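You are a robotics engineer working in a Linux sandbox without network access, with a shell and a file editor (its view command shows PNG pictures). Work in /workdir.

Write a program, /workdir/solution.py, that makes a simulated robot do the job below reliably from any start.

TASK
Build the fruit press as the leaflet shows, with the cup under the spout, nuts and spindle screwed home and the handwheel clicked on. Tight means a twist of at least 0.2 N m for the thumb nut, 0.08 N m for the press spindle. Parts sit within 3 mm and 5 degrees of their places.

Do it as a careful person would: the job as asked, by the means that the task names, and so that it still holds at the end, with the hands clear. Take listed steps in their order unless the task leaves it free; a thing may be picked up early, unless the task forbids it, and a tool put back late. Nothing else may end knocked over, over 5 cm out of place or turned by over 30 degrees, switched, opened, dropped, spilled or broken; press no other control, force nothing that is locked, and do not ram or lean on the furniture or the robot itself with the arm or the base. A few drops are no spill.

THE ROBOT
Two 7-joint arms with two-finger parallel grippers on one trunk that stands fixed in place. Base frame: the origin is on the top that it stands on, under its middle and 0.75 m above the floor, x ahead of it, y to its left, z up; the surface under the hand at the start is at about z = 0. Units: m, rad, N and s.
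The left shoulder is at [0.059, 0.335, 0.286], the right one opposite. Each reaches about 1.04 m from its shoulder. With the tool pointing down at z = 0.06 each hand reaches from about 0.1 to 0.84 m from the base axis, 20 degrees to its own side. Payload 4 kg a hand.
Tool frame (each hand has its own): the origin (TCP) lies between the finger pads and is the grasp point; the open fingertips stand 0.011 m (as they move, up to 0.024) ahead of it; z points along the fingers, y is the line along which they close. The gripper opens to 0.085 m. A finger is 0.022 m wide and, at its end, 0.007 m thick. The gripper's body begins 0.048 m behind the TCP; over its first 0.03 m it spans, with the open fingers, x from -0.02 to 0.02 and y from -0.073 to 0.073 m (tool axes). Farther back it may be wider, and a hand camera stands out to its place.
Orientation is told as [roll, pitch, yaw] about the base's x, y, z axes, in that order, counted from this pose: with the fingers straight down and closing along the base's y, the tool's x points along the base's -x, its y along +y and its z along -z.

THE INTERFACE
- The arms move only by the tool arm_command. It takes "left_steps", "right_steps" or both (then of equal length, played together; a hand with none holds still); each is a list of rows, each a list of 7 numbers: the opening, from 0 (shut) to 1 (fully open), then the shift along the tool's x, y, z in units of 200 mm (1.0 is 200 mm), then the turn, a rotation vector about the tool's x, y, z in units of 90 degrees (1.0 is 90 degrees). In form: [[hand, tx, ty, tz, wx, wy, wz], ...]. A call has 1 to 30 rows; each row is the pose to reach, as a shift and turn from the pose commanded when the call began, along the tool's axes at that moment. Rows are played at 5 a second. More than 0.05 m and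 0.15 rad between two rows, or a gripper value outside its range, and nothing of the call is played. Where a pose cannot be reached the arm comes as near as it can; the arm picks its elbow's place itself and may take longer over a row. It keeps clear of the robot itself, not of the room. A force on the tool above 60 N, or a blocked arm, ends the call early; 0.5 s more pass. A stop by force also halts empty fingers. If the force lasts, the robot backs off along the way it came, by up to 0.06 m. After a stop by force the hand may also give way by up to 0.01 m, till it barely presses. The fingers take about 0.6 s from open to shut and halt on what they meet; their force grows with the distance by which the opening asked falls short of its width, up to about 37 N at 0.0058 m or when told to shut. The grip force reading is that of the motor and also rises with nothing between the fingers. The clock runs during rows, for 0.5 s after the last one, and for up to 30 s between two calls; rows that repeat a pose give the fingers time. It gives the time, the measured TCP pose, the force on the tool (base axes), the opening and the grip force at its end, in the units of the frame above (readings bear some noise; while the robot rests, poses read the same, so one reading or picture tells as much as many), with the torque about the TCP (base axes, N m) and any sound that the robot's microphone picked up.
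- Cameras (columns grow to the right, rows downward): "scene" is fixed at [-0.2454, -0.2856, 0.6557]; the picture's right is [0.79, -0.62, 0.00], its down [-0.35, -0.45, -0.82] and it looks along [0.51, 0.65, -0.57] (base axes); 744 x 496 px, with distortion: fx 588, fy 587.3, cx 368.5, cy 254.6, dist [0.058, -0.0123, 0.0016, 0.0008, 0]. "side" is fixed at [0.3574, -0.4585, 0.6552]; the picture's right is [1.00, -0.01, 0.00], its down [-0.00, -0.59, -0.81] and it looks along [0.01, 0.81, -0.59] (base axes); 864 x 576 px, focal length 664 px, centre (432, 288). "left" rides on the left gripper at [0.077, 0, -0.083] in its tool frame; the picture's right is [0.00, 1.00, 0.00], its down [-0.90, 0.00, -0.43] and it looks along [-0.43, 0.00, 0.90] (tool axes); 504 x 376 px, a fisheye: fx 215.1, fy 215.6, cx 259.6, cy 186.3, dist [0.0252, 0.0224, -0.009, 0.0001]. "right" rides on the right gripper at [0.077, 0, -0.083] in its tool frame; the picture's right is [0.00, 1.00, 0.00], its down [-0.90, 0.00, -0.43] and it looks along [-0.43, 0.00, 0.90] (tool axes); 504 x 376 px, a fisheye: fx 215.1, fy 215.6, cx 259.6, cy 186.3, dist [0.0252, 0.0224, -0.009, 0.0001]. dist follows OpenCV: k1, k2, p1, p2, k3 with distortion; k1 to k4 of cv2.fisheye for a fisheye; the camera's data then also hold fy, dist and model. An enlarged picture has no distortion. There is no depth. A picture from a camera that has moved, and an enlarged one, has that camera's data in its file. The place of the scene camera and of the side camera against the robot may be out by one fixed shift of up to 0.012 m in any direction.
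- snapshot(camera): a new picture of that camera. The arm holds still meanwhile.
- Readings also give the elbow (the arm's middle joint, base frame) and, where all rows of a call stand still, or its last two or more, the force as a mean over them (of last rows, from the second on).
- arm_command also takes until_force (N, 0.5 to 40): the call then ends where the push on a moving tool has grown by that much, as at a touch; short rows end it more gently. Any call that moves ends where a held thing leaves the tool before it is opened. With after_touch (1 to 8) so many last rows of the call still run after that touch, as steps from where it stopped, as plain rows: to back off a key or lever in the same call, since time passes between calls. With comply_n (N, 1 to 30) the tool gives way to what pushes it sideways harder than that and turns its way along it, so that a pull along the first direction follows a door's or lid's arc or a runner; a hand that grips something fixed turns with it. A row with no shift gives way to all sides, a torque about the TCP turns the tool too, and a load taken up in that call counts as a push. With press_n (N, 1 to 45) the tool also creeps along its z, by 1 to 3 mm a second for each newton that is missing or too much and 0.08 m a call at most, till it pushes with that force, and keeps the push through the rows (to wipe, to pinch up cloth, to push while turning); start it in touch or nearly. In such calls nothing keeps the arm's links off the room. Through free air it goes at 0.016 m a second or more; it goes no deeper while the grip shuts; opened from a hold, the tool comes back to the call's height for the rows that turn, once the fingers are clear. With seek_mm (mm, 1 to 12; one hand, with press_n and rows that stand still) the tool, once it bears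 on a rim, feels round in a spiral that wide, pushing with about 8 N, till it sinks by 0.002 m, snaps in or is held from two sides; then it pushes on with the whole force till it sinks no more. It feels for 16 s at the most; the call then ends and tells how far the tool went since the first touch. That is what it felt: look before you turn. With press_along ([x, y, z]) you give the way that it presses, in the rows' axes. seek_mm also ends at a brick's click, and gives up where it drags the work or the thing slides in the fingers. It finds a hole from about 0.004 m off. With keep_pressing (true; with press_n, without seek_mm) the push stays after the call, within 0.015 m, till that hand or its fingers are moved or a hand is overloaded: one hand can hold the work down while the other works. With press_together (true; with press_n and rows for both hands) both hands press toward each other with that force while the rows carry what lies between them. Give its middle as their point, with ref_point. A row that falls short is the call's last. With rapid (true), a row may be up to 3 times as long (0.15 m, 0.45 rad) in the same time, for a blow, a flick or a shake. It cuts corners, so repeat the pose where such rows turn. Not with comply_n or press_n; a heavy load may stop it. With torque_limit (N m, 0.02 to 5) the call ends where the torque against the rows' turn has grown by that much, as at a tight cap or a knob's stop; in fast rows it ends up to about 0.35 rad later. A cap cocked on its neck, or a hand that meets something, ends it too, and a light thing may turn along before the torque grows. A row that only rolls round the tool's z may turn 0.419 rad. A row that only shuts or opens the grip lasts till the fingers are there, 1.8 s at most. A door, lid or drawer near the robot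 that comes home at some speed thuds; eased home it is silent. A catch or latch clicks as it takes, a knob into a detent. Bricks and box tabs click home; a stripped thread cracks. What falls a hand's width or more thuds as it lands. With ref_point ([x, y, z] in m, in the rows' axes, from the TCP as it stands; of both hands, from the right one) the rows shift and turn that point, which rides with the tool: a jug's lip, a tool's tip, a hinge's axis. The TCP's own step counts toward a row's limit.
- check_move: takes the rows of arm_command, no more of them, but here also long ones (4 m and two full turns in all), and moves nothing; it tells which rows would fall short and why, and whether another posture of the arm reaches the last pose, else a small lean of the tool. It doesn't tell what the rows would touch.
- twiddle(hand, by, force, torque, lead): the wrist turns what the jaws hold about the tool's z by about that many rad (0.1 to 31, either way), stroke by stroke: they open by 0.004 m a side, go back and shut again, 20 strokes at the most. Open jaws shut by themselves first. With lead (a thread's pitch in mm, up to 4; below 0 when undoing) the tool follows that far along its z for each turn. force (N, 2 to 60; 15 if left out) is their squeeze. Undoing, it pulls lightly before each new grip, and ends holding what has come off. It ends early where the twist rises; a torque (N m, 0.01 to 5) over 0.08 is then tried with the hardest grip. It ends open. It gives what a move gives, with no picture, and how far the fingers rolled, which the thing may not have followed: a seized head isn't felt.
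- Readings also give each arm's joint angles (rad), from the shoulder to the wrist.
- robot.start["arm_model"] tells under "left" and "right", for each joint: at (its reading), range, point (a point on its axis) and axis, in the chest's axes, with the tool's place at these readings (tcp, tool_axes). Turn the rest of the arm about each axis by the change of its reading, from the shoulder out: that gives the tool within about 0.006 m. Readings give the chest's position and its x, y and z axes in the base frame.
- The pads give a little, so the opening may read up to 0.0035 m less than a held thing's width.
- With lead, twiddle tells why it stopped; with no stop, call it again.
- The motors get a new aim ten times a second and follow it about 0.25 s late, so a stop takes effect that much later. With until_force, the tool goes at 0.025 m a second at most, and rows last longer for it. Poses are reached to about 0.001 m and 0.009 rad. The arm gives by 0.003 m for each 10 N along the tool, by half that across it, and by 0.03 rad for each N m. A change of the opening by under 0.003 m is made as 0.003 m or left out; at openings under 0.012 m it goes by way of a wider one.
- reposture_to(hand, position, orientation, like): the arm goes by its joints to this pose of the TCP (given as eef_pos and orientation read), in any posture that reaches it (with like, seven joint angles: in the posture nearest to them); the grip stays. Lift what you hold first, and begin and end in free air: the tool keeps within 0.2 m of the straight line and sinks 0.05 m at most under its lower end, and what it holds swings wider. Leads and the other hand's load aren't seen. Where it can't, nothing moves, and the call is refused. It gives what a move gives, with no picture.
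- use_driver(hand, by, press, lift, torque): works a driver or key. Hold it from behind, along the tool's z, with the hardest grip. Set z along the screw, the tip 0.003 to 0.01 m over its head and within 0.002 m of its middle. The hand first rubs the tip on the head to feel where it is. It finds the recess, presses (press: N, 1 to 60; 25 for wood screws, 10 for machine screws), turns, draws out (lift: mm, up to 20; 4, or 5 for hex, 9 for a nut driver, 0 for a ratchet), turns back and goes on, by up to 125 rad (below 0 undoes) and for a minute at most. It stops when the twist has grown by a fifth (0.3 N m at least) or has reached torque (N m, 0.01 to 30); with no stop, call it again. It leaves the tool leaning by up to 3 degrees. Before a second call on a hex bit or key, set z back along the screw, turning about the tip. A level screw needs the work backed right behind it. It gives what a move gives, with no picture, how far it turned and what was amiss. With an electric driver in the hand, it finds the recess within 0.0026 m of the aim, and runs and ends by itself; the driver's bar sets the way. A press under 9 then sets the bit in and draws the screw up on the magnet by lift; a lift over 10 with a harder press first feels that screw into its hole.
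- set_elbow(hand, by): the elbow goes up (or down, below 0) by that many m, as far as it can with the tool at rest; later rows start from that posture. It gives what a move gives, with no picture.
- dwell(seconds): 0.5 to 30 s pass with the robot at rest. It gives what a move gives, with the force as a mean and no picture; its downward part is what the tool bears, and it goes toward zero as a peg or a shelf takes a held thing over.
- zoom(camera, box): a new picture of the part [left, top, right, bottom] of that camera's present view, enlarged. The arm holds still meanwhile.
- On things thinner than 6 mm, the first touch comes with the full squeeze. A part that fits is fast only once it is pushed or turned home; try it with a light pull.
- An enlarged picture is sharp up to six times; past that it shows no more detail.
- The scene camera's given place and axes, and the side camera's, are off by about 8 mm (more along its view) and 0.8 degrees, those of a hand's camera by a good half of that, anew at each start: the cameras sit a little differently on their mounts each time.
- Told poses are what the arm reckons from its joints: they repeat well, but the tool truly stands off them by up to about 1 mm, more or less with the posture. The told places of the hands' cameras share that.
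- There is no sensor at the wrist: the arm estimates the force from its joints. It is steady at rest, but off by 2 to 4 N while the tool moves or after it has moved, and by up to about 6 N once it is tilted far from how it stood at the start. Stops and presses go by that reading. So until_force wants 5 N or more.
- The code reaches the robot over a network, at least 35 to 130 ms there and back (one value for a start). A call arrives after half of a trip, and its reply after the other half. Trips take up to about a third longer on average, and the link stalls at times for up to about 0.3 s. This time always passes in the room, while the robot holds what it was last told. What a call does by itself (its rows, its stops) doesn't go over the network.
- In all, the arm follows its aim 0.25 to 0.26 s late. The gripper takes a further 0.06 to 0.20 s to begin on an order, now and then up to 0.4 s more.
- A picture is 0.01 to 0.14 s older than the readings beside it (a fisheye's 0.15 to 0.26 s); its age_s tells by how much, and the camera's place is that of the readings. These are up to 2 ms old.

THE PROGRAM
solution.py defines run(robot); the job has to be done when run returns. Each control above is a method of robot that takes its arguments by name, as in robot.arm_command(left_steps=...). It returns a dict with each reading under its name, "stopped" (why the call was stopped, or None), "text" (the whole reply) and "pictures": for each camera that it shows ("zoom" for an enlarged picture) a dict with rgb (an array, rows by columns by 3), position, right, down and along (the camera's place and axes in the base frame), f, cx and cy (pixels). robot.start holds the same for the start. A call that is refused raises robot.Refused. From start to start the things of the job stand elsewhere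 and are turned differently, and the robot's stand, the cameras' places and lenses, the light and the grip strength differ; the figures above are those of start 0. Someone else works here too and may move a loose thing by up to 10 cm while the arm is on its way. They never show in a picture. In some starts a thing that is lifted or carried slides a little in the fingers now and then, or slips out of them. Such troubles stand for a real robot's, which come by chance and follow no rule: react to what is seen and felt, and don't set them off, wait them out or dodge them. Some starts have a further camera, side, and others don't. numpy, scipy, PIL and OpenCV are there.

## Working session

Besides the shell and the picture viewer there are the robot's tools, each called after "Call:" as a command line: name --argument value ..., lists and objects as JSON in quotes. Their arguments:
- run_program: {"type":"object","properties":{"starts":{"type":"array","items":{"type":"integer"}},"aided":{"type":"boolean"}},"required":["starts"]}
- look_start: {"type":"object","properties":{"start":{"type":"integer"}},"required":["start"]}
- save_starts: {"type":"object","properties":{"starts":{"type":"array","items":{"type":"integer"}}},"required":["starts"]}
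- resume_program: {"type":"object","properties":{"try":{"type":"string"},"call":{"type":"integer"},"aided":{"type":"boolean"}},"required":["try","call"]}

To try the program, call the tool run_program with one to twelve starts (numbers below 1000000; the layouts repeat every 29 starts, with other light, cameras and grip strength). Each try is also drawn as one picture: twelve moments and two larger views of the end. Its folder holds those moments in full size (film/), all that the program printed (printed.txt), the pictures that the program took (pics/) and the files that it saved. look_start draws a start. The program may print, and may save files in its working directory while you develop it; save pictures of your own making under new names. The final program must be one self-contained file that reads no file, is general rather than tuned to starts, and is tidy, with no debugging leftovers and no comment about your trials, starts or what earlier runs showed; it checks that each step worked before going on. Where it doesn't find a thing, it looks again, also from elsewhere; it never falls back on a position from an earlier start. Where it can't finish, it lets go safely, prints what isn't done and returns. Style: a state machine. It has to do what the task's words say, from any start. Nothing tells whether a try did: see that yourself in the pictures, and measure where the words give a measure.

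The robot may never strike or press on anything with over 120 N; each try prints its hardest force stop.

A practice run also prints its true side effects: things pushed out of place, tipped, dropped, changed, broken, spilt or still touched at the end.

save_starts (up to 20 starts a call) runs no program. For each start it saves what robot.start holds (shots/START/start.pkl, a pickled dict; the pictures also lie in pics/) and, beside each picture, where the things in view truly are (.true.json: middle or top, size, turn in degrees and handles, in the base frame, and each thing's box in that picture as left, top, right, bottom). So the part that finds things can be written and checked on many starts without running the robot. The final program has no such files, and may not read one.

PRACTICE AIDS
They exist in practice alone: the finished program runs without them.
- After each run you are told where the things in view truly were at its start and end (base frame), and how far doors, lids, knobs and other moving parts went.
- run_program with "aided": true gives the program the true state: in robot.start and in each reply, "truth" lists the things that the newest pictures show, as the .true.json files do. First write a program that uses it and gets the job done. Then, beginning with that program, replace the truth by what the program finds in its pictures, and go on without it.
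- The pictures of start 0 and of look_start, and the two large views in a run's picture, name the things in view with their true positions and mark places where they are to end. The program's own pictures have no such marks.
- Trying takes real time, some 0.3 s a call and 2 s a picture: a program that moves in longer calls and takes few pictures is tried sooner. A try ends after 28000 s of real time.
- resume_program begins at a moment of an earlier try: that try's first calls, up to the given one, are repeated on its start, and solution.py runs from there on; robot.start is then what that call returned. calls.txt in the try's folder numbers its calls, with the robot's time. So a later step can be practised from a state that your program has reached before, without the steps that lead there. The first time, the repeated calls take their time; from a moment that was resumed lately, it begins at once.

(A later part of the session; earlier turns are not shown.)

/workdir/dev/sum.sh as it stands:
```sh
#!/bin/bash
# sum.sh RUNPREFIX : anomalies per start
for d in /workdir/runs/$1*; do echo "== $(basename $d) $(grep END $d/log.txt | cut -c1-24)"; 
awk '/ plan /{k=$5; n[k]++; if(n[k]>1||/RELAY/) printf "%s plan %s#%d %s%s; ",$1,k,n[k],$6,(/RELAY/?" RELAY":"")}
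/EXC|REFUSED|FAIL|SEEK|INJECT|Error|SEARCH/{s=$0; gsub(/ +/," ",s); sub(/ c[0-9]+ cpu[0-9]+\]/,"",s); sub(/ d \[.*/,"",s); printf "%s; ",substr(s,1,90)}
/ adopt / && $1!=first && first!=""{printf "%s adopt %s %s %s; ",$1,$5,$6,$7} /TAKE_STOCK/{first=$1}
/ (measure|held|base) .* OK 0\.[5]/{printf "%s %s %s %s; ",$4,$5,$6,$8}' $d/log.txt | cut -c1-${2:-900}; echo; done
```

Call:
run_program --starts '[29,40,44,46,47,77,59,61,62,66,68,72]' --aided false

```text
start 29: the program ran to its end; ended at 1926 s after 988 calls; force stops 0; side effects: none; picture: runs/036_start29/film.png
truly, at the start (base frame, m): press stand middle [0.359, 0.338, 0.101], turned -92.0 degrees; juice cup middle [0.421, 0.64, 0.02], turned 78.0 degrees; juice pan middle [0.422, 0.52, 0.012], turned -90.0 degrees; oak stave middle [0.247, 0.113, 0.047], turned -78.0 degrees; oak stave middle [0.263, 0.043, 0.047], turned -78.0 degrees; oak stave middle [0.286, 0.122, 0.047], turned -78.0 degrees; oak stave middle [0.302, 0.051, 0.047], turned -78.0 degrees; oak stave middle [0.325, 0.13, 0.047], turned -78.0 degrees; oak stave middle [0.341, 0.06, 0.047], turned -78.0 degrees; basket hoop middle [0.143, 0.601, 0.008], turned 161.0 degrees; press plunger middle [0.441, 0.156, 0.039], turned -93.0 degrees; press yoke middle [0.134, 0.153, 0.01], turned 108.0 degrees; thumb nut middle [0.448, 0.71, 0.008], turned -26.0 degrees; thumb nut middle [0.205, 0.414, 0.008], turned -140.0 degrees; press spindle middle [0.514, 0.014, 0.014], turned -62.0 degrees; handwheel middle [0.598, 0.013, 0.009], turned -113.0 degrees
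truly, at the end (base frame, m): press stand middle [0.359, 0.339, 0.101], turned -92.0 degrees; juice cup middle [0.293, 0.341, 0.033], turned 37.0 degrees; juice pan middle [0.376, 0.338, 0.072], turned -92.0 degrees; oak stave middle [0.423, 0.316, 0.099], turned 58.0 degrees; oak stave middle [0.355, 0.358, 0.099], turned 58.0 degrees; oak stave middle [0.39, 0.377, 0.099], turned -2.0 degrees; oak stave middle [0.354, 0.319, 0.099], turned -62.0 degrees; oak stave middle [0.387, 0.297, 0.099], turned 178.0 degrees; oak stave middle [0.424, 0.355, 0.099], turned -62.0 degrees; basket hoop middle [0.39, 0.336, 0.129], turned 88.0 degrees; press plunger middle [0.39, 0.336, 0.115], turned -75.0 degrees; press yoke middle [0.39, 0.337, 0.176], turned -92.0 degrees; thumb nut middle [0.393, 0.42, 0.19], turned -83.0 degrees; thumb nut middle [0.386, 0.254, 0.19], turned 178.0 degrees; press spindle middle [0.39, 0.337, 0.187], turned -63.0 degrees; handwheel middle [0.39, 0.337, 0.211], turned -85.0 degrees
The fruit press is built.

start 40: the program ran to its end; ended at 1605 s after 848 calls; force stops 0; side effects: none; picture: runs/036_start40/film.png
truly, at the start (base frame, m): press stand middle [0.38, 0.405, 0.101], turned -89.0 degrees; juice cup middle [0.391, 0.812, 0.02], turned -44.0 degrees; juice pan middle [0.388, 0.622, 0.012], turned -91.0 degrees; oak stave middle [0.249, 0.21, 0.047], turned -98.0 degrees; oak stave middle [0.239, 0.139, 0.047], turned -98.0 degrees; oak stave middle [0.289, 0.204, 0.047], turned -98.0 degrees; oak stave middle [0.278, 0.133, 0.047], turned -98.0 degrees; oak stave middle [0.329, 0.199, 0.047], turned -98.0 degrees; oak stave middle [0.318, 0.127, 0.047], turned -98.0 degrees; basket hoop middle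 [0.123, 0.655, 0.008], turned -40.0 degrees; press plunger middle [0.409, 0.244, 0.039], turned -96.0 degrees; press yoke middle [0.235, 0.452, 0.01], turned -85.0 degrees; thumb nut middle [0.168, 0.402, 0.008], turned -83.0 degrees; thumb nut middle [0.268, 0.587, 0.008], turned -112.0 degrees; press spindle middle [0.584, 0.117, 0.014], turned -136.0 degrees; handwheel middle [0.505, 0.189, 0.009], turned -90.0 degrees
truly, at the end (base frame, m): press stand middle [0.38, 0.405, 0.101], turned -89.0 degrees; juice cup middle [0.314, 0.404, 0.033], turned -59.0 degrees; juice pan middle [0.397, 0.405, 0.072], turned -88.0 degrees; oak stave middle [0.444, 0.386, 0.099], turned 62.0 degrees; oak stave middle [0.375, 0.424, 0.099], turned 62.0 degrees; oak stave middle [0.409, 0.445, 0.099], turned 2.0 degrees; oak stave middle [0.376, 0.384, 0.099], turned -57.0 degrees; oak stave middle [0.411, 0.366, 0.099], turned 2.0 degrees; oak stave middle [0.443, 0.427, 0.099], turned -58.0 degrees; basket hoop middle [0.409, 0.405, 0.129], turned -28.0 degrees; press plunger middle [0.409, 0.405, 0.115], turned -57.0 degrees; press yoke middle [0.41, 0.405, 0.176], turned -89.0 degrees; thumb nut middle [0.412, 0.322, 0.19], turned -178.0 degrees; thumb nut middle [0.409, 0.488, 0.19], turned -152.0 degrees; press spindle middle [0.41, 0.405, 0.187], turned -83.0 degrees; handwheel middle [0.41, 0.405, 0.211], turned -81.0 degrees
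The fruit press is built.

start 44: the program ran to its end; ended at 1747 s after 876 calls; force stops 0; side effects: none; picture: runs/036_start44/film.png
truly, at the start (base frame, m): press stand middle [0.414, 0.123, 0.101], turned -92.0 degrees; juice cup middle [0.267, 0.365, 0.02], turned 80.0 degrees; juice pan middle [0.39, 0.335, 0.012], turned -83.0 degrees; oak stave middle [0.286, -0.077, 0.047], turned -100.0 degrees; oak stave middle [0.273, -0.148, 0.047], turned -100.0 degrees; oak stave middle [0.325, -0.085, 0.047], turned -100.0 degrees; oak stave middle [0.312, -0.155, 0.047], turned -100.0 degrees; oak stave middle [0.365, -0.092, 0.047], turned -100.0 degrees; oak stave middle [0.352, -0.163, 0.047], turned -100.0 degrees; basket hoop middle [0.234, 0.248, 0.008], turned -174.0 degrees; press plunger middle [0.473, -0.044, 0.039], turned -6.0 degrees; press yoke middle [0.133, 0.13, 0.01], turned 15.0 degrees; thumb nut middle [0.139, 0.349, 0.008], turned 91.0 degrees; thumb nut middle [0.209, 0.008, 0.008], turned -141.0 degrees; press spindle middle [0.077, -0.143, 0.014], turned 29.0 degrees; handwheel middle [0.674, -0.176, 0.009], turned -27.0 degrees
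truly, at the end (base frame, m): press stand middle [0.414, 0.123, 0.101], turned -92.0 degrees; juice cup middle [0.348, 0.126, 0.033], turned 0.0 degrees; juice pan middle [0.431, 0.122, 0.072], turned -93.0 degrees; oak stave middle [0.477, 0.099, 0.099], turned -123.0 degrees; oak stave middle [0.41, 0.142, 0.099], turned -123.0 degrees; oak stave middle [0.446, 0.162, 0.099], turned -3.0 degrees; oak stave middle [0.408, 0.103, 0.099], turned -63.0 degrees; oak stave middle [0.441, 0.082, 0.099], turned -3.0 degrees; oak stave middle [0.479, 0.139, 0.099], turned -63.0 degrees; basket hoop middle [0.443, 0.122, 0.129], turned 147.0 degrees; press plunger middle [0.444, 0.122, 0.115], turned 36.0 degrees; press yoke middle [0.444, 0.121, 0.176], turned 87.0 degrees; thumb nut middle [0.447, 0.205, 0.19], turned -112.0 degrees; thumb nut middle [0.441, 0.039, 0.19], turned 180.0 degrees; press spindle middle [0.444, 0.121, 0.187], turned 117.0 degrees; handwheel middle [0.444, 0.121, 0.211], turned -153.0 degrees
The fruit press is built.

start 46: the program ran to its end; ended at 1859 s after 904 calls; force stops 0; side effects: none; picture: runs/036_start46/film.png
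truly, at the start (base frame, m): press stand middle [0.412, -0.001, 0.101], turned -89.0 degrees; juice cup middle [0.562, 0.337, 0.02], turned 81.0 degrees; juice pan middle [0.383, 0.21, 0.012], turned -84.0 degrees; oak stave middle [0.279, -0.163, 0.047], turned -95.0 degrees; oak stave middle [0.274, -0.234, 0.047], turned -95.0 degrees; oak stave middle [0.319, -0.166, 0.047], turned -95.0 degrees; oak stave middle [0.313, -0.238, 0.047], turned -95.0 degrees; oak stave middle [0.359, -0.169, 0.047], turned -95.0 degrees; oak stave middle [0.353, -0.241, 0.047], turned -95.0 degrees; basket hoop middle [0.217, 0.284, 0.008], turned 166.0 degrees; press plunger middle [0.45, -0.163, 0.039], turned -84.0 degrees; press yoke middle [0.236, 0.061, 0.01], turned -101.0 degrees; thumb nut middle [0.099, -0.039, 0.008], turned 78.0 degrees; thumb nut middle [0.156, -0.036, 0.008], turned -138.0 degrees; press spindle middle [0.217, -0.302, 0.014], turned 104.0 degrees; handwheel middle [0.574, -0.256, 0.009], turned -133.0 degrees
truly, at the end (base frame, m): press stand middle [0.412, -0.001, 0.101], turned -89.0 degrees; juice cup middle [0.346, -0.002, 0.033], turned 74.0 degrees; juice pan middle [0.429, -0.001, 0.072], turned -89.0 degrees; oak stave middle [0.476, -0.02, 0.099], turned -119.0 degrees; oak stave middle [0.406, 0.018, 0.099], turned -119.0 degrees; oak stave middle [0.44, 0.039, 0.099], turned 2.0 degrees; oak stave middle [0.407, -0.021, 0.099], turned -59.0 degrees; oak stave middle [0.442, -0.04, 0.099], turned 1.0 degrees; oak stave middle [0.476, 0.02, 0.099], turned -59.0 degrees; basket hoop middle [0.442, -0.001, 0.129], turned -149.0 degrees; press plunger middle [0.443, 0.0, 0.115], turned -83.0 degrees; press yoke middle [0.441, -0.001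, 0.176], turned -90.0 degrees; thumb nut middle [0.44, 0.083, 0.19], turned -154.0 degrees; thumb nut middle [0.443, -0.083, 0.19], turned -157.0 degrees; press spindle middle [0.441, -0.001, 0.187], turned -179.0 degrees; handwheel middle [0.441, -0.001, 0.211], turned -13.0 degrees
The fruit press is built.

start 47: the program ran to its end; ended at 1710 s after 858 calls; force stops 0; side effects: none; picture: runs/036_start47/film.png
truly, at the start (base frame, m): press stand middle [0.352, 0.479, 0.101], turned -97.0 degrees; juice cup middle [0.449, 0.793, 0.02], turned -151.0 degrees; juice pan middle [0.37, 0.686, 0.012], turned -91.0 degrees; oak stave middle [0.21, 0.27, 0.047], turned -111.0 degrees; oak stave middle [0.184, 0.202, 0.047], turned -111.0 degrees; oak stave middle [0.247, 0.255, 0.047], turned -111.0 degrees; oak stave middle [0.221, 0.188, 0.047], turned -111.0 degrees; oak stave middle [0.284, 0.241, 0.047], turned -111.0 degrees; oak stave middle [0.259, 0.174, 0.047], turned -111.0 degrees; basket hoop middle [0.206, 0.67, 0.008], turned -88.0 degrees; press plunger middle [0.393, 0.294, 0.039], turned -117.0 degrees; press yoke middle [0.085, 0.499, 0.01], turned -30.0 degrees; thumb nut middle [0.193, 0.385, 0.008], turned -104.0 degrees; thumb nut middle [0.045, 0.614, 0.008], turned -80.0 degrees; press spindle middle [0.458, 0.116, 0.014], turned -96.0 degrees; handwheel middle [0.549, 0.206, 0.009], turned 80.0 degrees
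truly, at the end (base frame, m): press stand middle [0.352, 0.479, 0.101], turned -97.0 degrees; juice cup middle [0.288, 0.487, 0.033], turned 157.0 degrees; juice pan middle [0.37, 0.476, 0.072], turned -96.0 degrees; oak stave middle [0.415, 0.452, 0.099], turned -126.0 degrees; oak stave middle [0.351, 0.498, 0.099], turned -126.0 degrees; oak stave middle [0.388, 0.515, 0.099], turned 174.0 degrees; oak stave middle [0.347, 0.459, 0.099], turned -67.0 degrees; oak stave middle [0.378, 0.436, 0.099], turned -6.0 degrees; oak stave middle [0.419, 0.491, 0.099], turned 114.0 degrees; basket hoop middle [0.383, 0.474, 0.129], turned 84.0 degrees; press plunger middle [0.384, 0.474, 0.115], turned -79.0 degrees; press yoke middle [0.383, 0.475, 0.176], turned -97.0 degrees; thumb nut middle [0.372, 0.393, 0.19], turned -165.0 degrees; thumb nut middle [0.392, 0.558, 0.19], turned -153.0 degrees; press spindle middle [0.383, 0.475, 0.187], turned 113.0 degrees; handwheel middle [0.383, 0.475, 0.211], turned 173.0 degrees
The fruit press is built.

start 77: the program ran to its end; ended at 1754 s after 911 calls; force stops 0; side effects: none; picture: runs/036_start77/film.png
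truly, at the start (base frame, m): press stand middle [0.337, 0.261, 0.101], turned -106.0 degrees; juice cup middle [0.234, 0.578, 0.02], turned -49.0 degrees; juice pan middle [0.372, 0.47, 0.012], turned -90.0 degrees; oak stave middle [0.229, 0.09, 0.047], turned -91.0 degrees; oak stave middle [0.228, 0.018, 0.047], turned -91.0 degrees; oak stave middle [0.269, 0.089, 0.047], turned -91.0 degrees; oak stave middle [0.268, 0.017, 0.047], turned -91.0 degrees; oak stave middle [0.309, 0.088, 0.047], turned -91.0 degrees; oak stave middle [0.308, 0.016, 0.047], turned -91.0 degrees; basket hoop middle [0.111, 0.548, 0.008], turned 71.0 degrees; press plunger middle [0.46, -0.108, 0.039], turned -86.0 degrees; press yoke middle [0.161, 0.292, 0.01], turned 91.0 degrees; thumb nut middle [0.044, 0.23, 0.008], turned 33.0 degrees; thumb nut middle [0.072, 0.16, 0.008], turned -175.0 degrees; press spindle middle [0.273, -0.073, 0.014], turned -177.0 degrees; handwheel middle [0.432, 0.059, 0.009], turned -78.0 degrees
truly, at the end (base frame, m): press stand middle [0.337, 0.261, 0.101], turned -106.0 degrees; juice cup middle [0.273, 0.279, 0.033], turned -118.0 degrees; juice pan middle [0.353, 0.257, 0.072], turned -106.0 degrees; oak stave middle [0.394, 0.225, 0.099], turned -136.0 degrees; oak stave middle [0.337, 0.281, 0.099], turned 44.0 degrees; oak stave middle [0.377, 0.292, 0.099], turned -15.0 degrees; oak stave middle [0.327, 0.244, 0.099], turned -75.0 degrees; oak stave middle [0.355, 0.216, 0.099], turned -16.0 degrees; oak stave middle [0.404, 0.264, 0.099], turned -76.0 degrees; basket hoop middle [0.365, 0.254, 0.129], turned 74.0 degrees; press plunger middle [0.366, 0.253, 0.115], turned -60.0 degrees; press yoke middle [0.366, 0.252, 0.176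], turned 74.0 degrees; thumb nut middle [0.389, 0.332, 0.19], turned 35.0 degrees; thumb nut middle [0.342, 0.173, 0.19], turned 131.0 degrees; press spindle middle [0.366, 0.252, 0.187], turned 153.0 degrees; handwheel middle [0.366, 0.252, 0.211], turned -56.0 degrees
The fruit press is built.

start 59: the program ran to its end; ended at 1652 s after 849 calls; force stops 0; side effects: none; picture: runs/036_start59/film.png
truly, at the start (base frame, m): press stand middle [0.341, -0.033, 0.101], turned -89.0 degrees; juice cup middle [0.246, 0.115, 0.02], turned 84.0 degrees; juice pan middle [0.373, 0.179, 0.012], turned -91.0 degrees; oak stave middle [0.214, -0.184, 0.047], turned -102.0 degrees; oak stave middle [0.199, -0.255, 0.047], turned -102.0 degrees; oak stave middle [0.253, -0.192, 0.047], turned -102.0 degrees; oak stave middle [0.238, -0.263, 0.047], turned -102.0 degrees; oak stave middle [0.292, -0.2, 0.047], turned -102.0 degrees; oak stave middle [0.278, -0.271, 0.047], turned -102.0 degrees; basket hoop middle [0.055, 0.17, 0.008], turned 112.0 degrees; press plunger middle [0.4, -0.217, 0.039], turned -77.0 degrees; press yoke middle [0.148, -0.02, 0.01], turned 121.0 degrees; thumb nut middle [0.34, 0.345, 0.008], turned 94.0 degrees; thumb nut middle [0.129, -0.245, 0.008], turned 22.0 degrees; press spindle middle [0.111, -0.15, 0.014], turned 179.0 degrees; handwheel middle [0.615, -0.304, 0.009], turned 128.0 degrees
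truly, at the end (base frame, m): press stand middle [0.341, -0.033, 0.101], turned -89.0 degrees; juice cup middle [0.276, -0.034, 0.033], turned 33.0 degrees; juice pan middle [0.359, -0.033, 0.072], turned -89.0 degrees; oak stave middle [0.407, -0.052, 0.099], turned -119.0 degrees; oak stave middle [0.338, -0.013, 0.099], turned -119.0 degrees; oak stave middle [0.371, 0.007, 0.099], turned -180.0 degrees; oak stave middle [0.338, -0.053, 0.099], turned -59.0 degrees; oak stave middle [0.373, -0.072, 0.099], turned 179.0 degrees; oak stave middle [0.406, -0.012, 0.099], turned -59.0 degrees; basket hoop middle [0.373, -0.032, 0.129], turned 151.0 degrees; press plunger middle [0.373, -0.032, 0.115], turned -66.0 degrees; press yoke middle [0.372, -0.032, 0.176], turned 91.0 degrees; thumb nut middle [0.37, 0.051, 0.19], turned 45.0 degrees; thumb nut middle [0.372, -0.115, 0.19], turned -89.0 degrees; press spindle middle [0.372, -0.032, 0.187], turned 46.0 degrees; handwheel middle [0.372, -0.032, 0.211], turned -52.0 degrees
The fruit press is built.

start 61: the program ran to its end; ended at 2085 s after 1105 calls; force stops 0; side effects: none; picture: runs/036_start61/film.png
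truly, at the start (base frame, m): press stand middle [0.326, -0.008, 0.101], turned -90.0 degrees; juice cup middle [0.248, 0.326, 0.02], turned -77.0 degrees; juice pan middle [0.365, 0.179, 0.012], turned -95.0 degrees; oak stave middle [0.198, -0.253, 0.047], turned -80.0 degrees; oak stave middle [0.21, -0.324, 0.047], turned -80.0 degrees; oak stave middle [0.237, -0.246, 0.047], turned -80.0 degrees; oak stave middle [0.25, -0.317, 0.047], turned -80.0 degrees; oak stave middle [0.276, -0.239, 0.047], turned -80.0 degrees; oak stave middle [0.289, -0.31, 0.047], turned -80.0 degrees; basket hoop middle [0.038, 0.121, 0.008], turned -95.0 degrees; press plunger middle [0.083, -0.183, 0.039], turned 32.0 degrees; press yoke middle [0.185, -0.048, 0.01], turned -89.0 degrees; thumb nut middle [0.112, -0.002, 0.008], turned 72.0 degrees; thumb nut middle [0.1, -0.066, 0.008], turned 36.0 degrees; press spindle middle [0.379, -0.359, 0.014], turned -6.0 degrees; handwheel middle [0.451, -0.254, 0.009], turned -5.0 degrees
truly, at the end (base frame, m): press stand middle [0.326, -0.008, 0.101], turned -90.0 degrees; juice cup middle [0.261, -0.007, 0.033], turned -145.0 degrees; juice pan middle [0.345, -0.009, 0.072], turned -88.0 degrees; oak stave middle [0.392, -0.027, 0.099], turned -118.0 degrees; oak stave middle [0.322, 0.011, 0.099], turned -118.0 degrees; oak stave middle [0.356, 0.031, 0.099], turned -178.0 degrees; oak stave middle [0.323, -0.029, 0.099], turned -59.0 degrees; oak stave middle [0.359, -0.049, 0.099], turned -178.0 degrees; oak stave middle [0.391, 0.012, 0.099], turned -58.0 degrees; basket hoop middle [0.357, -0.009, 0.129], turned -148.0 degrees; press plunger middle [0.356, -0.009, 0.115], turned -49.0 degrees; press yoke middle [0.356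, -0.008, 0.176], turned -90.0 degrees; thumb nut middle [0.357, 0.075, 0.19], turned 173.0 degrees; thumb nut middle [0.356, -0.091, 0.19], turned 128.0 degrees; press spindle middle [0.356, -0.008, 0.187], turned -7.0 degrees; handwheel middle [0.356, -0.008, 0.211], turned 32.0 degrees
Not done: stave 1

start 62: the program ran to its end; ended at 1723 s after 872 calls; force stops 0; side effects: none; picture: runs/036_start62/film.png
truly, at the start (base frame, m): press stand middle [0.391, 0.013, 0.101], turned -83.0 degrees; juice cup middle [0.327, 0.268, 0.02], turned 90.0 degrees; juice pan middle [0.483, 0.351, 0.012], turned -37.0 degrees; oak stave middle [0.286, -0.213, 0.047], turned -93.0 degrees; oak stave middle [0.282, -0.285, 0.047], turned -93.0 degrees; oak stave middle [0.326, -0.215, 0.047], turned -93.0 degrees; oak stave middle [0.322, -0.287, 0.047], turned -93.0 degrees; oak stave middle [0.366, -0.217, 0.047], turned -93.0 degrees; oak stave middle [0.362, -0.289, 0.047], turned -93.0 degrees; basket hoop middle [0.196, 0.203, 0.008], turned -15.0 degrees; press plunger middle [0.112, 0.027, 0.039], turned 61.0 degrees; press yoke middle [0.232, 0.013, 0.01], turned -92.0 degrees; thumb nut middle [0.143, -0.062, 0.008], turned 151.0 degrees; thumb nut middle [0.168, -0.293, 0.008], turned 32.0 degrees; press spindle middle [0.459, -0.194, 0.014], turned -84.0 degrees; handwheel middle [0.558, -0.271, 0.009], turned -46.0 degrees
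truly, at the end (base frame, m): press stand middle [0.391, 0.013, 0.101], turned -83.0 degrees; juice cup middle [0.325, 0.006, 0.033], turned 88.0 degrees; juice pan middle [0.408, 0.016, 0.072], turned -84.0 degrees; oak stave middle [0.458, 0.002, 0.099], turned -114.0 degrees; oak stave middle [0.385, 0.033, 0.099], turned -114.0 degrees; oak stave middle [0.417, 0.057, 0.099], turned 7.0 degrees; oak stave middle [0.389, -0.006, 0.099], turned -53.0 degrees; oak stave middle [0.425, -0.022, 0.099], turned 7.0 degrees; oak stave middle [0.453, 0.041, 0.099], turned -54.0 degrees; basket hoop middle [0.42, 0.017, 0.129], turned 37.0 degrees; press plunger middle [0.421, 0.017, 0.115], turned 17.0 degrees; press yoke middle [0.421, 0.017, 0.176], turned -84.0 degrees; thumb nut middle [0.431, -0.066, 0.19], turned 147.0 degrees; thumb nut middle [0.411, 0.099, 0.19], turned -25.0 degrees; press spindle middle [0.421, 0.017, 0.187], turned -92.0 degrees; handwheel middle [0.421, 0.017, 0.211], turned -33.0 degrees
The fruit press is built.

start 66: the program ran to its end; ended at 1916 s after 950 calls; force stops 0; side effects: none; picture: runs/036_start66/film.png
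truly, at the start (base frame, m): press stand middle [0.394, 0.22, 0.101], turned -93.0 degrees; juice cup middle [0.107, 0.473, 0.02], turned -171.0 degrees; juice pan middle [0.4, 0.428, 0.012], turned 9.0 degrees; oak stave middle [0.255, 0.004, 0.047], turned -97.0 degrees; oak stave middle [0.247, -0.068, 0.047], turned -97.0 degrees; oak stave middle [0.295, -0.001, 0.047], turned -97.0 degrees; oak stave middle [0.286, -0.072, 0.047], turned -97.0 degrees; oak stave middle [0.335, -0.005, 0.047], turned -97.0 degrees; oak stave middle [0.326, -0.077, 0.047], turned -97.0 degrees; basket hoop middle [0.408, 0.603, 0.008], turned 80.0 degrees; press plunger middle [0.426, 0.025, 0.039], turned -81.0 degrees; press yoke middle [0.111, 0.173, 0.01], turned -97.0 degrees; thumb nut middle [0.227, 0.156, 0.008], turned 4.0 degrees; thumb nut middle [0.247, 0.425, 0.008], turned -171.0 degrees; press spindle middle [0.482, -0.157, 0.014], turned 172.0 degrees; handwheel middle [0.562, -0.083, 0.009], turned -70.0 degrees
truly, at the end (base frame, m): press stand middle [0.394, 0.22, 0.101], turned -93.0 degrees; juice cup middle [0.327, 0.223, 0.033], turned 120.0 degrees; juice pan middle [0.411, 0.22, 0.072], turned -93.0 degrees; oak stave middle [0.458, 0.198, 0.099], turned -123.0 degrees; oak stave middle [0.391, 0.241, 0.099], turned -123.0 degrees; oak stave middle [0.426, 0.259, 0.099], turned 178.0 degrees; oak stave middle [0.389, 0.201, 0.099], turned -62.0 degrees; oak stave middle [0.423, 0.18, 0.099], turned -3.0 degrees; oak stave middle [0.459, 0.238, 0.099], turned -63.0 degrees; basket hoop middle [0.424, 0.219, 0.129], turned 87.0 degrees; press plunger middle [0.424, 0.219, 0.115], turned -42.0 degrees; press yoke middle [0.424, 0.219, 0.176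], turned -93.0 degrees; thumb nut middle [0.42, 0.136, 0.19], turned -41.0 degrees; thumb nut middle [0.428, 0.302, 0.19], turned 137.0 degrees; press spindle middle [0.424, 0.219, 0.187], turned -103.0 degrees; handwheel middle [0.424, 0.219, 0.211], turned -48.0 degrees
The fruit press is built.

start 68: the program ran to its end; ended at 1724 s after 898 calls; force stops 0; side effects: none; picture: runs/036_start68/film.png
truly, at the start (base frame, m): press stand middle [0.39, 0.005, 0.101], turned -90.0 degrees; juice cup middle [0.25, 0.365, 0.02], turned 80.0 degrees; juice pan middle [0.552, 0.282, 0.012], turned -92.0 degrees; oak stave middle [0.222, -0.203, 0.047], turned -70.0 degrees; oak stave middle [0.247, -0.271, 0.047], turned -70.0 degrees; oak stave middle [0.26, -0.19, 0.047], turned -70.0 degrees; oak stave middle [0.284, -0.258, 0.047], turned -70.0 degrees; oak stave middle [0.297, -0.176, 0.047], turned -70.0 degrees; oak stave middle [0.322, -0.244, 0.047], turned -70.0 degrees; basket hoop middle [0.287, 0.186, 0.008], turned 180.0 degrees; press plunger middle [0.429, -0.166, 0.039], turned -81.0 degrees; press yoke middle [0.157, -0.011, 0.01], turned -98.0 degrees; thumb nut middle [0.42, 0.432, 0.008], turned 114.0 degrees; thumb nut middle [0.426, 0.166, 0.008], turned -10.0 degrees; press spindle middle [0.231, -0.075, 0.014], turned 129.0 degrees; handwheel middle [0.633, -0.327, 0.009], turned 128.0 degrees
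truly, at the end (base frame, m): press stand middle [0.39, 0.005, 0.101], turned -90.0 degrees; juice cup middle [0.324, 0.006, 0.033], turned 23.0 degrees; juice pan middle [0.407, 0.004, 0.072], turned -89.0 degrees; oak stave middle [0.454, 0.024, 0.099], turned -59.0 degrees; oak stave middle [0.385, 0.024, 0.099], turned -119.0 degrees; oak stave middle [0.419, 0.044, 0.099], turned -179.0 degrees; oak stave middle [0.386, -0.016, 0.099], turned -59.0 degrees; oak stave middle [0.421, -0.035, 0.099], turned 1.0 degrees; oak stave middle [0.454, -0.016, 0.099], turned -120.0 degrees; basket hoop middle [0.419, 0.006, 0.129], turned 151.0 degrees; press plunger middle [0.419, 0.005, 0.115], turned -84.0 degrees; press yoke middle [0.419, 0.004, 0.176], turned -90.0 degrees; thumb nut middle [0.421, 0.088, 0.19], turned 41.0 degrees; thumb nut middle [0.42, -0.078, 0.19], turned -48.0 degrees; press spindle middle [0.419, 0.004, 0.187], turned 48.0 degrees; handwheel middle [0.419, 0.004, 0.211], turned -150.0 degrees
The fruit press is built.

start 72: the program ran to its end; ended at 1638 s after 831 calls; force stops 0; side effects: none; picture: runs/036_start72/film.png
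truly, at the start (base frame, m): press stand middle [0.374, 0.069, 0.101], turned -80.0 degrees; juice cup middle [0.34, 0.445, 0.02], turned -148.0 degrees; juice pan middle [0.412, 0.285, 0.012], turned -94.0 degrees; oak stave middle [0.269, -0.166, 0.047], turned -81.0 degrees; oak stave middle [0.28, -0.237, 0.047], turned -81.0 degrees; oak stave middle [0.309, -0.16, 0.047], turned -81.0 degrees; oak stave middle [0.32, -0.231, 0.047], turned -81.0 degrees; oak stave middle [0.348, -0.154, 0.047], turned -81.0 degrees; oak stave middle [0.359, -0.225, 0.047], turned -81.0 degrees; basket hoop middle [0.235, 0.345, 0.008], turned 173.0 degrees; press plunger middle [0.5, -0.31, 0.039], turned -70.0 degrees; press yoke middle [0.151, 0.111, 0.01], turned 116.0 degrees; thumb nut middle [0.28, 0.234, 0.008], turned 36.0 degrees; thumb nut middle [0.2, -0.268, 0.008], turned 152.0 degrees; press spindle middle [0.137, -0.042, 0.014], turned -127.0 degrees; handwheel middle [0.443, -0.112, 0.009], turned -168.0 degrees
truly, at the end (base frame, m): press stand middle [0.374, 0.069, 0.101], turned -81.0 degrees; juice cup middle [0.309, 0.058, 0.033], turned 176.0 degrees; juice pan middle [0.391, 0.072, 0.072], turned -80.0 degrees; oak stave middle [0.441, 0.061, 0.099], turned -110.0 degrees; oak stave middle [0.367, 0.089, 0.099], turned -110.0 degrees; oak stave middle [0.397, 0.115, 0.099], turned 10.0 degrees; oak stave middle [0.373, 0.05, 0.099], turned -50.0 degrees; oak stave middle [0.41, 0.035, 0.099], turned 9.0 degrees; oak stave middle [0.434, 0.101, 0.099], turned -50.0 degrees; basket hoop middle [0.403, 0.076, 0.129], turned 40.0 degrees; press plunger middle [0.404, 0.076, 0.115], turned -38.0 degrees; press yoke middle [0.403, 0.073, 0.176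], turned 99.0 degrees; thumb nut middle [0.418, -0.008, 0.19], turned -26.0 degrees; thumb nut middle [0.39, 0.155, 0.19], turned 167.0 degrees; press spindle middle [0.403, 0.073, 0.187], turned -109.0 degrees; handwheel middle [0.403, 0.073, 0.211], turned -151.0 degrees
The fruit press is built.
```

```bash
cd /workdir; rm -rf runs/036*/pics; bash dev/sum.sh 036 1100
```

```text
== 036_start29 [1926 c988 cpu216] END 
[724 EXC Slipped the part slipped out of the fingers; [749 adopt True plunger 0.97; [749 plan plunger#2 plunger; [780 EXC Setback the hand has no room where it is to go; [824 plan plunger#3 plunger; [908 EXC Slipped the part slipped out of the fingers; [943 adopt True yoke 0.84; [943 plan yoke#2 yoke; [991 EXC Slipped the part slipped out of the fingers; [1023 adopt True yoke 0.96; [1023 plan yoke#3 yoke; 

== 036_start40 [1605 c848 cpu185] END 
[1256 plan spindle#1 spindle RELAY; [1305 plan spindle#2 spindle; 

== 036_start44 [1747 c876 cpu180] END 

== 036_start46 [1859 c904 cpu220] END 
[632 EXC Slipped the part slipped out of the fingers; [665 adopt True hoop 0.73; [665 plan hoop#2 hoop; [774 EXC Slipped the part slipped out of the fingers; [799 adopt True plunger 0.96; [799 plan plunger#2 plunger; [1419 plan spindle#1 spindle RELAY; [1462 plan spindle#2 spindle; [1493 EXC Slipped the part slipped out of the fingers; [1527 adopt True spindle 0.67; [1527 plan spindle#3 spindle; 

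== 036_start47 [1710 c858 cpu198] END 
[217 v64 measure pan FAIL 0.12 (0.12 0.13 of 5); [217 EXC Setback the pan is not where it seemed to be; [246 v67 many pan FAIL 0.16; [246 adopt True pan 0.95; [246 plan pan#2 pan; [436 plan stave_3#1 stave RELAY; [481 plan stave_3#2 stave; [643 SEEK; [676 SEEK; 

== 036_start59 [1652 c849 cpu173] END 
[683 v124 measure plunger FAIL 0.02; [683 EXC Setback the plunger is not where it seemed to be; [705 v127 many plunger FAIL 0.10; [705 adopt True plunger 0.92; [705 plan plunger#2 plunger; v139 base stand 0.58; 

== 036_start61 [2086 c1105 cpu263] END 
[1318 plan spindle#1 spindle RELAY; [1348 REFUSED reposture_to it found no way there; nothing moved [1.08, 1.2, 0.01, 0.27, -0; [1367 plan spindle#2 spindle; [1693 EXC Setback no hand can take the stave to its place; [1719 EXC Setback no hand can take the stave to its place; [1753 v239 many stave FAIL 0.54; [1753 adopt False stave 0.31; [1753 SEARCH stave 1 right ; [1811 adopt True stave 0.58; [1811 EXC Setback no hand can take the stave to its place; [1852 v272 many stave FAIL 0.34; [1852 adopt False stave 0.27; [1852 SEARCH stave 1 right ; [1893 adopt True stave 0.69; [1893 EXC Setback no hand can take the stave to its place; [1942 v305 many stave FAIL 0.10; [1942 adopt False stave 0.13; [1942 SEARCH stave 1 right ; [1982 adopt True stave 0.64; [1982 EXC Setback no hand can take the stave to its place; [2033 v338 many stave FAIL 0.15; [2033 adopt False stave 0.17; [2033 SEARCH stave 1 right ; [2073 adopt True stave 0.59; 

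== 036_start62 [1723 c872 cpu170] END 
[200 EXC Slipped the part slipped out of the fingers; [226 adopt True cup 0.97; [226 plan cup#2 cup; [1353 plan spindle#1 spindle RELAY; [1404 plan spindle#2 spindle; 

== 036_start66 [1916 c950 cpu245] END 
v56 held cup 0.59; [602 EXC Slipped the part slipped out of the fingers; [635 adopt True stave 0.77; [635 plan stave_6#2 stave; [696 EXC Slipped the part slipped out of the fingers; [722 adopt True stave 0.68; [722 plan stave_6#3 stave RELAY; [799 plan stave_6#4 stave; [1573 EXC Slipped the part slipped out of the fingers; [1600 adopt True spindle 0.81; [1600 plan spindle#2 spindle; 

== 036_start68 [1724 c898 cpu173] END 
[810 SEEK; [839 plan yoke#2 yoke; 

== 036_start72 [1638 c831 cpu168] END 

== 036_start77 [1754 c911 cpu192] END 
[1081 EXC Setback the hand has no room where it is to go; [1140 plan thumb_nut_2#2 nut; [1387 plan spindle#1 spindle RELAY; [1443 plan spindle#2 spindle; 
```

```bash
cd /workdir; cat dev/lg.sh; awk '/^\[16[6-9][0-9] /' runs/036_start61/log.txt | cut -c1-190 | tail -32
```

```text
#!/bin/bash
# lg.sh RUN pattern [before] [after] [count]
grep -m ${5:-1} -B ${3:-10} -A ${4:-5} -E "$2" /workdir/runs/*$1/log.txt | sed -E 's/ cpu[0-9]+\]/]/; s/ +/ /g; s/-0\. /0 /g; s/ 0\. / 0 /g; s/stop arm_command stopped in //; s/the force on the tool changed by as much as was asked.*heard/TOUCH/' | cut -c1-190
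[1661 c854 cpu166]   stop arm_command  heard snap
[1664 c857 cpu166]   v229 base yoke OK 0.96  d [-0.3 -0.  -0.  -0.   0.   0.1] -> [356.7  -8.3 166.   -0.    0.  -90.3]
[1664 c858 cpu166]   v230 measure handwheel OK 0.90  d [ 1.9 -0.7 -0.6  0.  -1.  -0. ] -> [ 355.3   -8.2  204.1   -0.4   -0.6 -135.5]
[1664 c858 cpu166]   print handwheel: clicked on
[1664 c858 cpu166] CHOOSE handwheel right 
[1664 c858 cpu166] REVIEW handwheel right [326.8  -6.8  90. ]
[1693 c865 cpu167]   views [231, 232, 233]
[1693 c865 cpu168]   v233 many stand OK 0.86  d [-0.4  1.8 -0.3 -0.1  0.1 -0.2] -> [356.9  -8.8  -0.2  -0.1   0.1 179.5]
[1693 c865 cpu168]   v233 many pan OK 0.84  d [-1.8  1.9 -0.1  0.1 -0.2 -1.7] -> [357.4  -9.4  59.9   0.1  -0.2 180. ]
[1693 c865 cpu168]   v233 many stave OK 0.69  d [ 1.8  1.8  0.2  0.6 -1.2  1. ] -> [ 321.5    8.8   64.2    0.6   -1.2 -117.3]
[1693 c865 cpu169]   v233 many stave OK 0.60  d [0.6 2.3 0.1 1.2 2.2 2.1] -> [357.2 -44.7  64.2   1.2   2.2   3.8]
[1693 c865 cpu169]   v233 many yoke OK 0.95  d [-0.1 -0.2  0.1 -1.2 -0.1 -0.1] -> [356.6  -8.2 166.1  -1.2  -0.1 -90.4]
[1693 c865 cpu169]   v233 many hoop OK 0.95  d [-2.5  1.6 -0.4 -0.3 -0.6  0.1] -> [ 357.    -9.2  120.6   -0.3   -0.6 -178.1]
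[1693 c865 cpu170]   v233 many plunger OK 0.89  d [-1.   1.7 -2.2 -0.5 -0.7  0. ] -> [ 355.6   -9.3   73.8   -0.5   -0.7 -178.3]
[1693 c865 cpu170]   v233 many cup OK 0.98  d [ 0.   1.2 -0.2 -0.1 -1.1  0. ] -> [260.5  -7.7  13.8  -0.1  -1.1 179.7]
[1693 c865 cpu170]   v233 many handwheel OK 0.96  d [-0.  -0.4 -0.  -0.6 -0.2 -0. ] -> [356.4  -8.2 202.   -0.6  -0.2 -90.3]
[1693 c865 cpu170]   v233 many nut OK 0.98  d [ 0.5  0.3 -0.8  0.   0.2 -0. ] -> [357.4  74.2 181.2   0.    0.2 -90.3]
[1693 c865 cpu170]   v233 many nut OK 0.97  d [ 0.7 -0.4 -0.5 -0.5 -0.4  0. ] -> [355.9 -91.9 181.5  -0.5  -0.4 -90.3]
[1693 c865 cpu170] CHOOSE handwheel right 
[1693 c865 cpu170]   EXC Setback no hand can take the stave to its place
[1693 c865 cpu170]   print choose: no hand can take the stave to its place
[1693 c865 cpu170] RECOVER stave 1 right 
[1693 c865 cpu170] CHOOSE stave 1 right 
[1693 c865 cpu170] REVIEW stave 1 right [357.9 -50.2  90. ]
```

```bash
cd /workdir; bash dev/lg.sh 036_start29 "no room" 14 22 | grep -v "many\|print"; echo; bash dev/lg.sh 036_start77 "no room" 14 22 | grep -v "many\|print"
```

```text
[726 c461] REVIEW plunger left [441.5 156.1 25. ]
[749 c470] views [136, 137, 138]
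[749 c470] adopt True plunger 0.97 [444.1 157. -0.2 0 0 6.8] next ['0.45', '0.37']
[749 c470] CHOOSE plunger right 
[749 c470] plan plunger plunger right cost 3.7 w 18 lean 12 12 [ 444.1 157. -0.2 0 0. -128.2] [ 388.9 337.5 76. 0 0 -121.8]
[749 c470] APPROACH plunger right 
[761 c473] v139 measure plunger OK 1.00 d [-0.3 0.6 -0.1 0 0. 0 ] -> [ 444.8 156.8 -0.3 0 0. -128.2]
[761 c473] GRIP plunger right 
[768 c479] v140 measure plunger OK 1.00 d [-0.2 -0.4 -0.1 0 0. 0 ] -> [ 444.6 157.2 -0.3 0 0. -128.2]
[780 c487] CARRY plunger right 
[780 c488] v141 held plunger OK 1.00 d [0 0 -0.2 0 0.2 0 ] -> [ 444.6 157.2 34.4 0 0.1 -128.5]
[780 c488] EXC Setback the hand has no room where it is to go
[780 c488] RECOVER plunger right 
[782 c489] CARRY plunger right 
[782 c490] v142 held plunger OK 0.99 d [ 0 0. -0.2 0 0.1 0 ] -> [ 444.4 157. 74.2 0 0.1 -128.5]
[784 c491] PUT_DOWN plunger right 
[784 c492] v143 held plunger OK 0.99 d [ 0 0.1 -0.2 0.1 0.1 0 ] -> [ 441.9 153.7 24.5 0 -0.2 -134.9]
[789 c494] row 9 (right hand): TOUCH None
[789 c494] CHECK plunger right 
[792 c497] v144 measure plunger OK 1.00 d [-0.7 0 -0.1 0 0. 0 ] -> [ 442.7 154.7 -0.1 0 0. -135. ]
[792 c497] CHOOSE plunger right 
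[792 c497] REVIEW plunger right [442.2 154.2 25. ]
[824 c507] views [145, 146, 147]
[824 c507] CHOOSE plunger left 
[824 c507] plan plunger plunger left cost 4.0 w 18 lean 0 0 [442.7 154.7 -0.1 0 0 150. ] [388.9 337.5 76. 0 0 178.2]
[824 c507] APPROACH plunger left 
[835 c510] v148 measure plunger OK 0.99 d [-0.2 0.4 -0.1 0 0. 0 ] -> [442.7 154.3 -0.2 0 0 150. ]
[835 c510] GRIP plunger left 
[843 c516] v149 measure plunger OK 0.99 d [ 0.3 0 -0.1 0 0. 0 ] -> [442.5 154.4 -0.3 0 0. 150. ]

[1031 c595] v168 measure nut OK 0.83 d [ 0 0 -0.4 0 0 0 ] -> [ 343.1 172.3 182.6 -0.1 0.1 -120.8]
[1047 c597] stop twiddle the twist at the wrist rose to the torque asked for heard None
[1047 c598] v169 measure nut OK 0.89 d [ 0 0 -1.7 0 0 0 ] -> [ 343.1 172.4 181. -0.1 0.1 -120.8]
[1049 c600] v170 base yoke OK 0.97 d [ 0.1 -0.1 0 0 0. 0.1] -> [ 365.7 251.9 166. 0 0 -106. ]
[1049 c601] v171 measure nut OK 0.98 d [-0.3 -0.4 0 0.1 0.1 0 ] -> [ 342.9 172.6 181. 0 0.1 -120.7]
[1049 c601] CHOOSE thumb nut 1 right 
[1049 c601] plan thumb_nut_2 nut right cost 4.9 w 27.6 lean 24 24 [ 43.8 230.8 0 0 0 -45. ] [ 388.5 331.7 190.4 0 0 -121. ]
[1049 c601] APPROACH thumb nut 2 right 
[1062 c607] v172 measure nut OK 0.96 (0.96 0.73 of 1) d [0 -0.3 0 0 0 0 ] -> [ 43.5 230.6 0 0 0 -45. ]
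[1062 c607] GRIP thumb nut 2 right 
[1071 c613] v173 measure nut OK 0.96 d [ 0 -0.1 0 0 0 0 ] -> [ 43.4 230.5 0 0 0 -45. ]
[1081 c619] CARRY thumb nut 2 right 
[1081 c620] v174 held nut OK 0.91 d [-0.2 0.1 0 0 -0.1 0 ] -> [ 43.1 229.7 34.5 -0.2 -0.1 -44.9]
[1081 c620] EXC Setback the hand has no room where it is to go
[1081 c620] RECOVER thumb nut 2 right 
[1083 c621] CARRY thumb nut 2 right 
[1083 c622] v175 held nut OK 0.91 d [-0.1 0.1 0 0 -0.1 0 ] -> [ 43.4 230.2 74.8 -0.2 -0.2 -44.9]
[1087 c624] PUT_DOWN thumb nut 2 right 
[1087 c625] v176 held nut OK 0.90 d [-0.2 0.1 0 0 0 0 ] -> [183.8 194.7 24.6 -0.1 0.1 -59.9]
[1091 c627] row 8 (right hand): TOUCH None
[1091 c627] CHECK thumb nut 2 right 
[1094 c630] v177 measure nut OK 0.96 d [-0.2 -0.2 0 0 0 0 ] -> [183.5 194.9 0 0 0 -60. ]
[1094 c630] CHOOSE thumb nut 2 right 
[1094 c630] REVIEW thumb nut 2 right [ 48.8 224.8 25. ]
[1140 c649] views [178, 179, 180]
[1140 c649] CHOOSE thumb nut 2 left 
[1140 c649] plan thumb_nut_2 nut left cost 5.4 w 27.6 lean 12 12 [183.5 194.9 0 0 0 135. ] [388.5 331.7 190.4 0 0 179. ]
[1140 c649] APPROACH thumb nut 2 left 
[1156 c656] v181 measure nut OK 0.95 (0.95 0.61 of 1) d [0 0 0 0 0 -0.] -> [183.5 194.8 0 0 0 135. ]
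[1156 c656] GRIP thumb nut 2 left 
[1162 c660] v182 measure nut OK 1.00 d [-0.3 0.2 0 0 0 0. ] -> [183.5 194.5 0 0 0. 135. ]
[1169 c663] CARRY thumb nut 2 left 
[1169 c664] v183 held nut OK 1.00 d [0 0.1 0 -0.1 0.2 0 ] -> [183.9 194.4 35.1 0 0.2 135. ]
[1175 c667] SEAT thumb nut 2 left 
```

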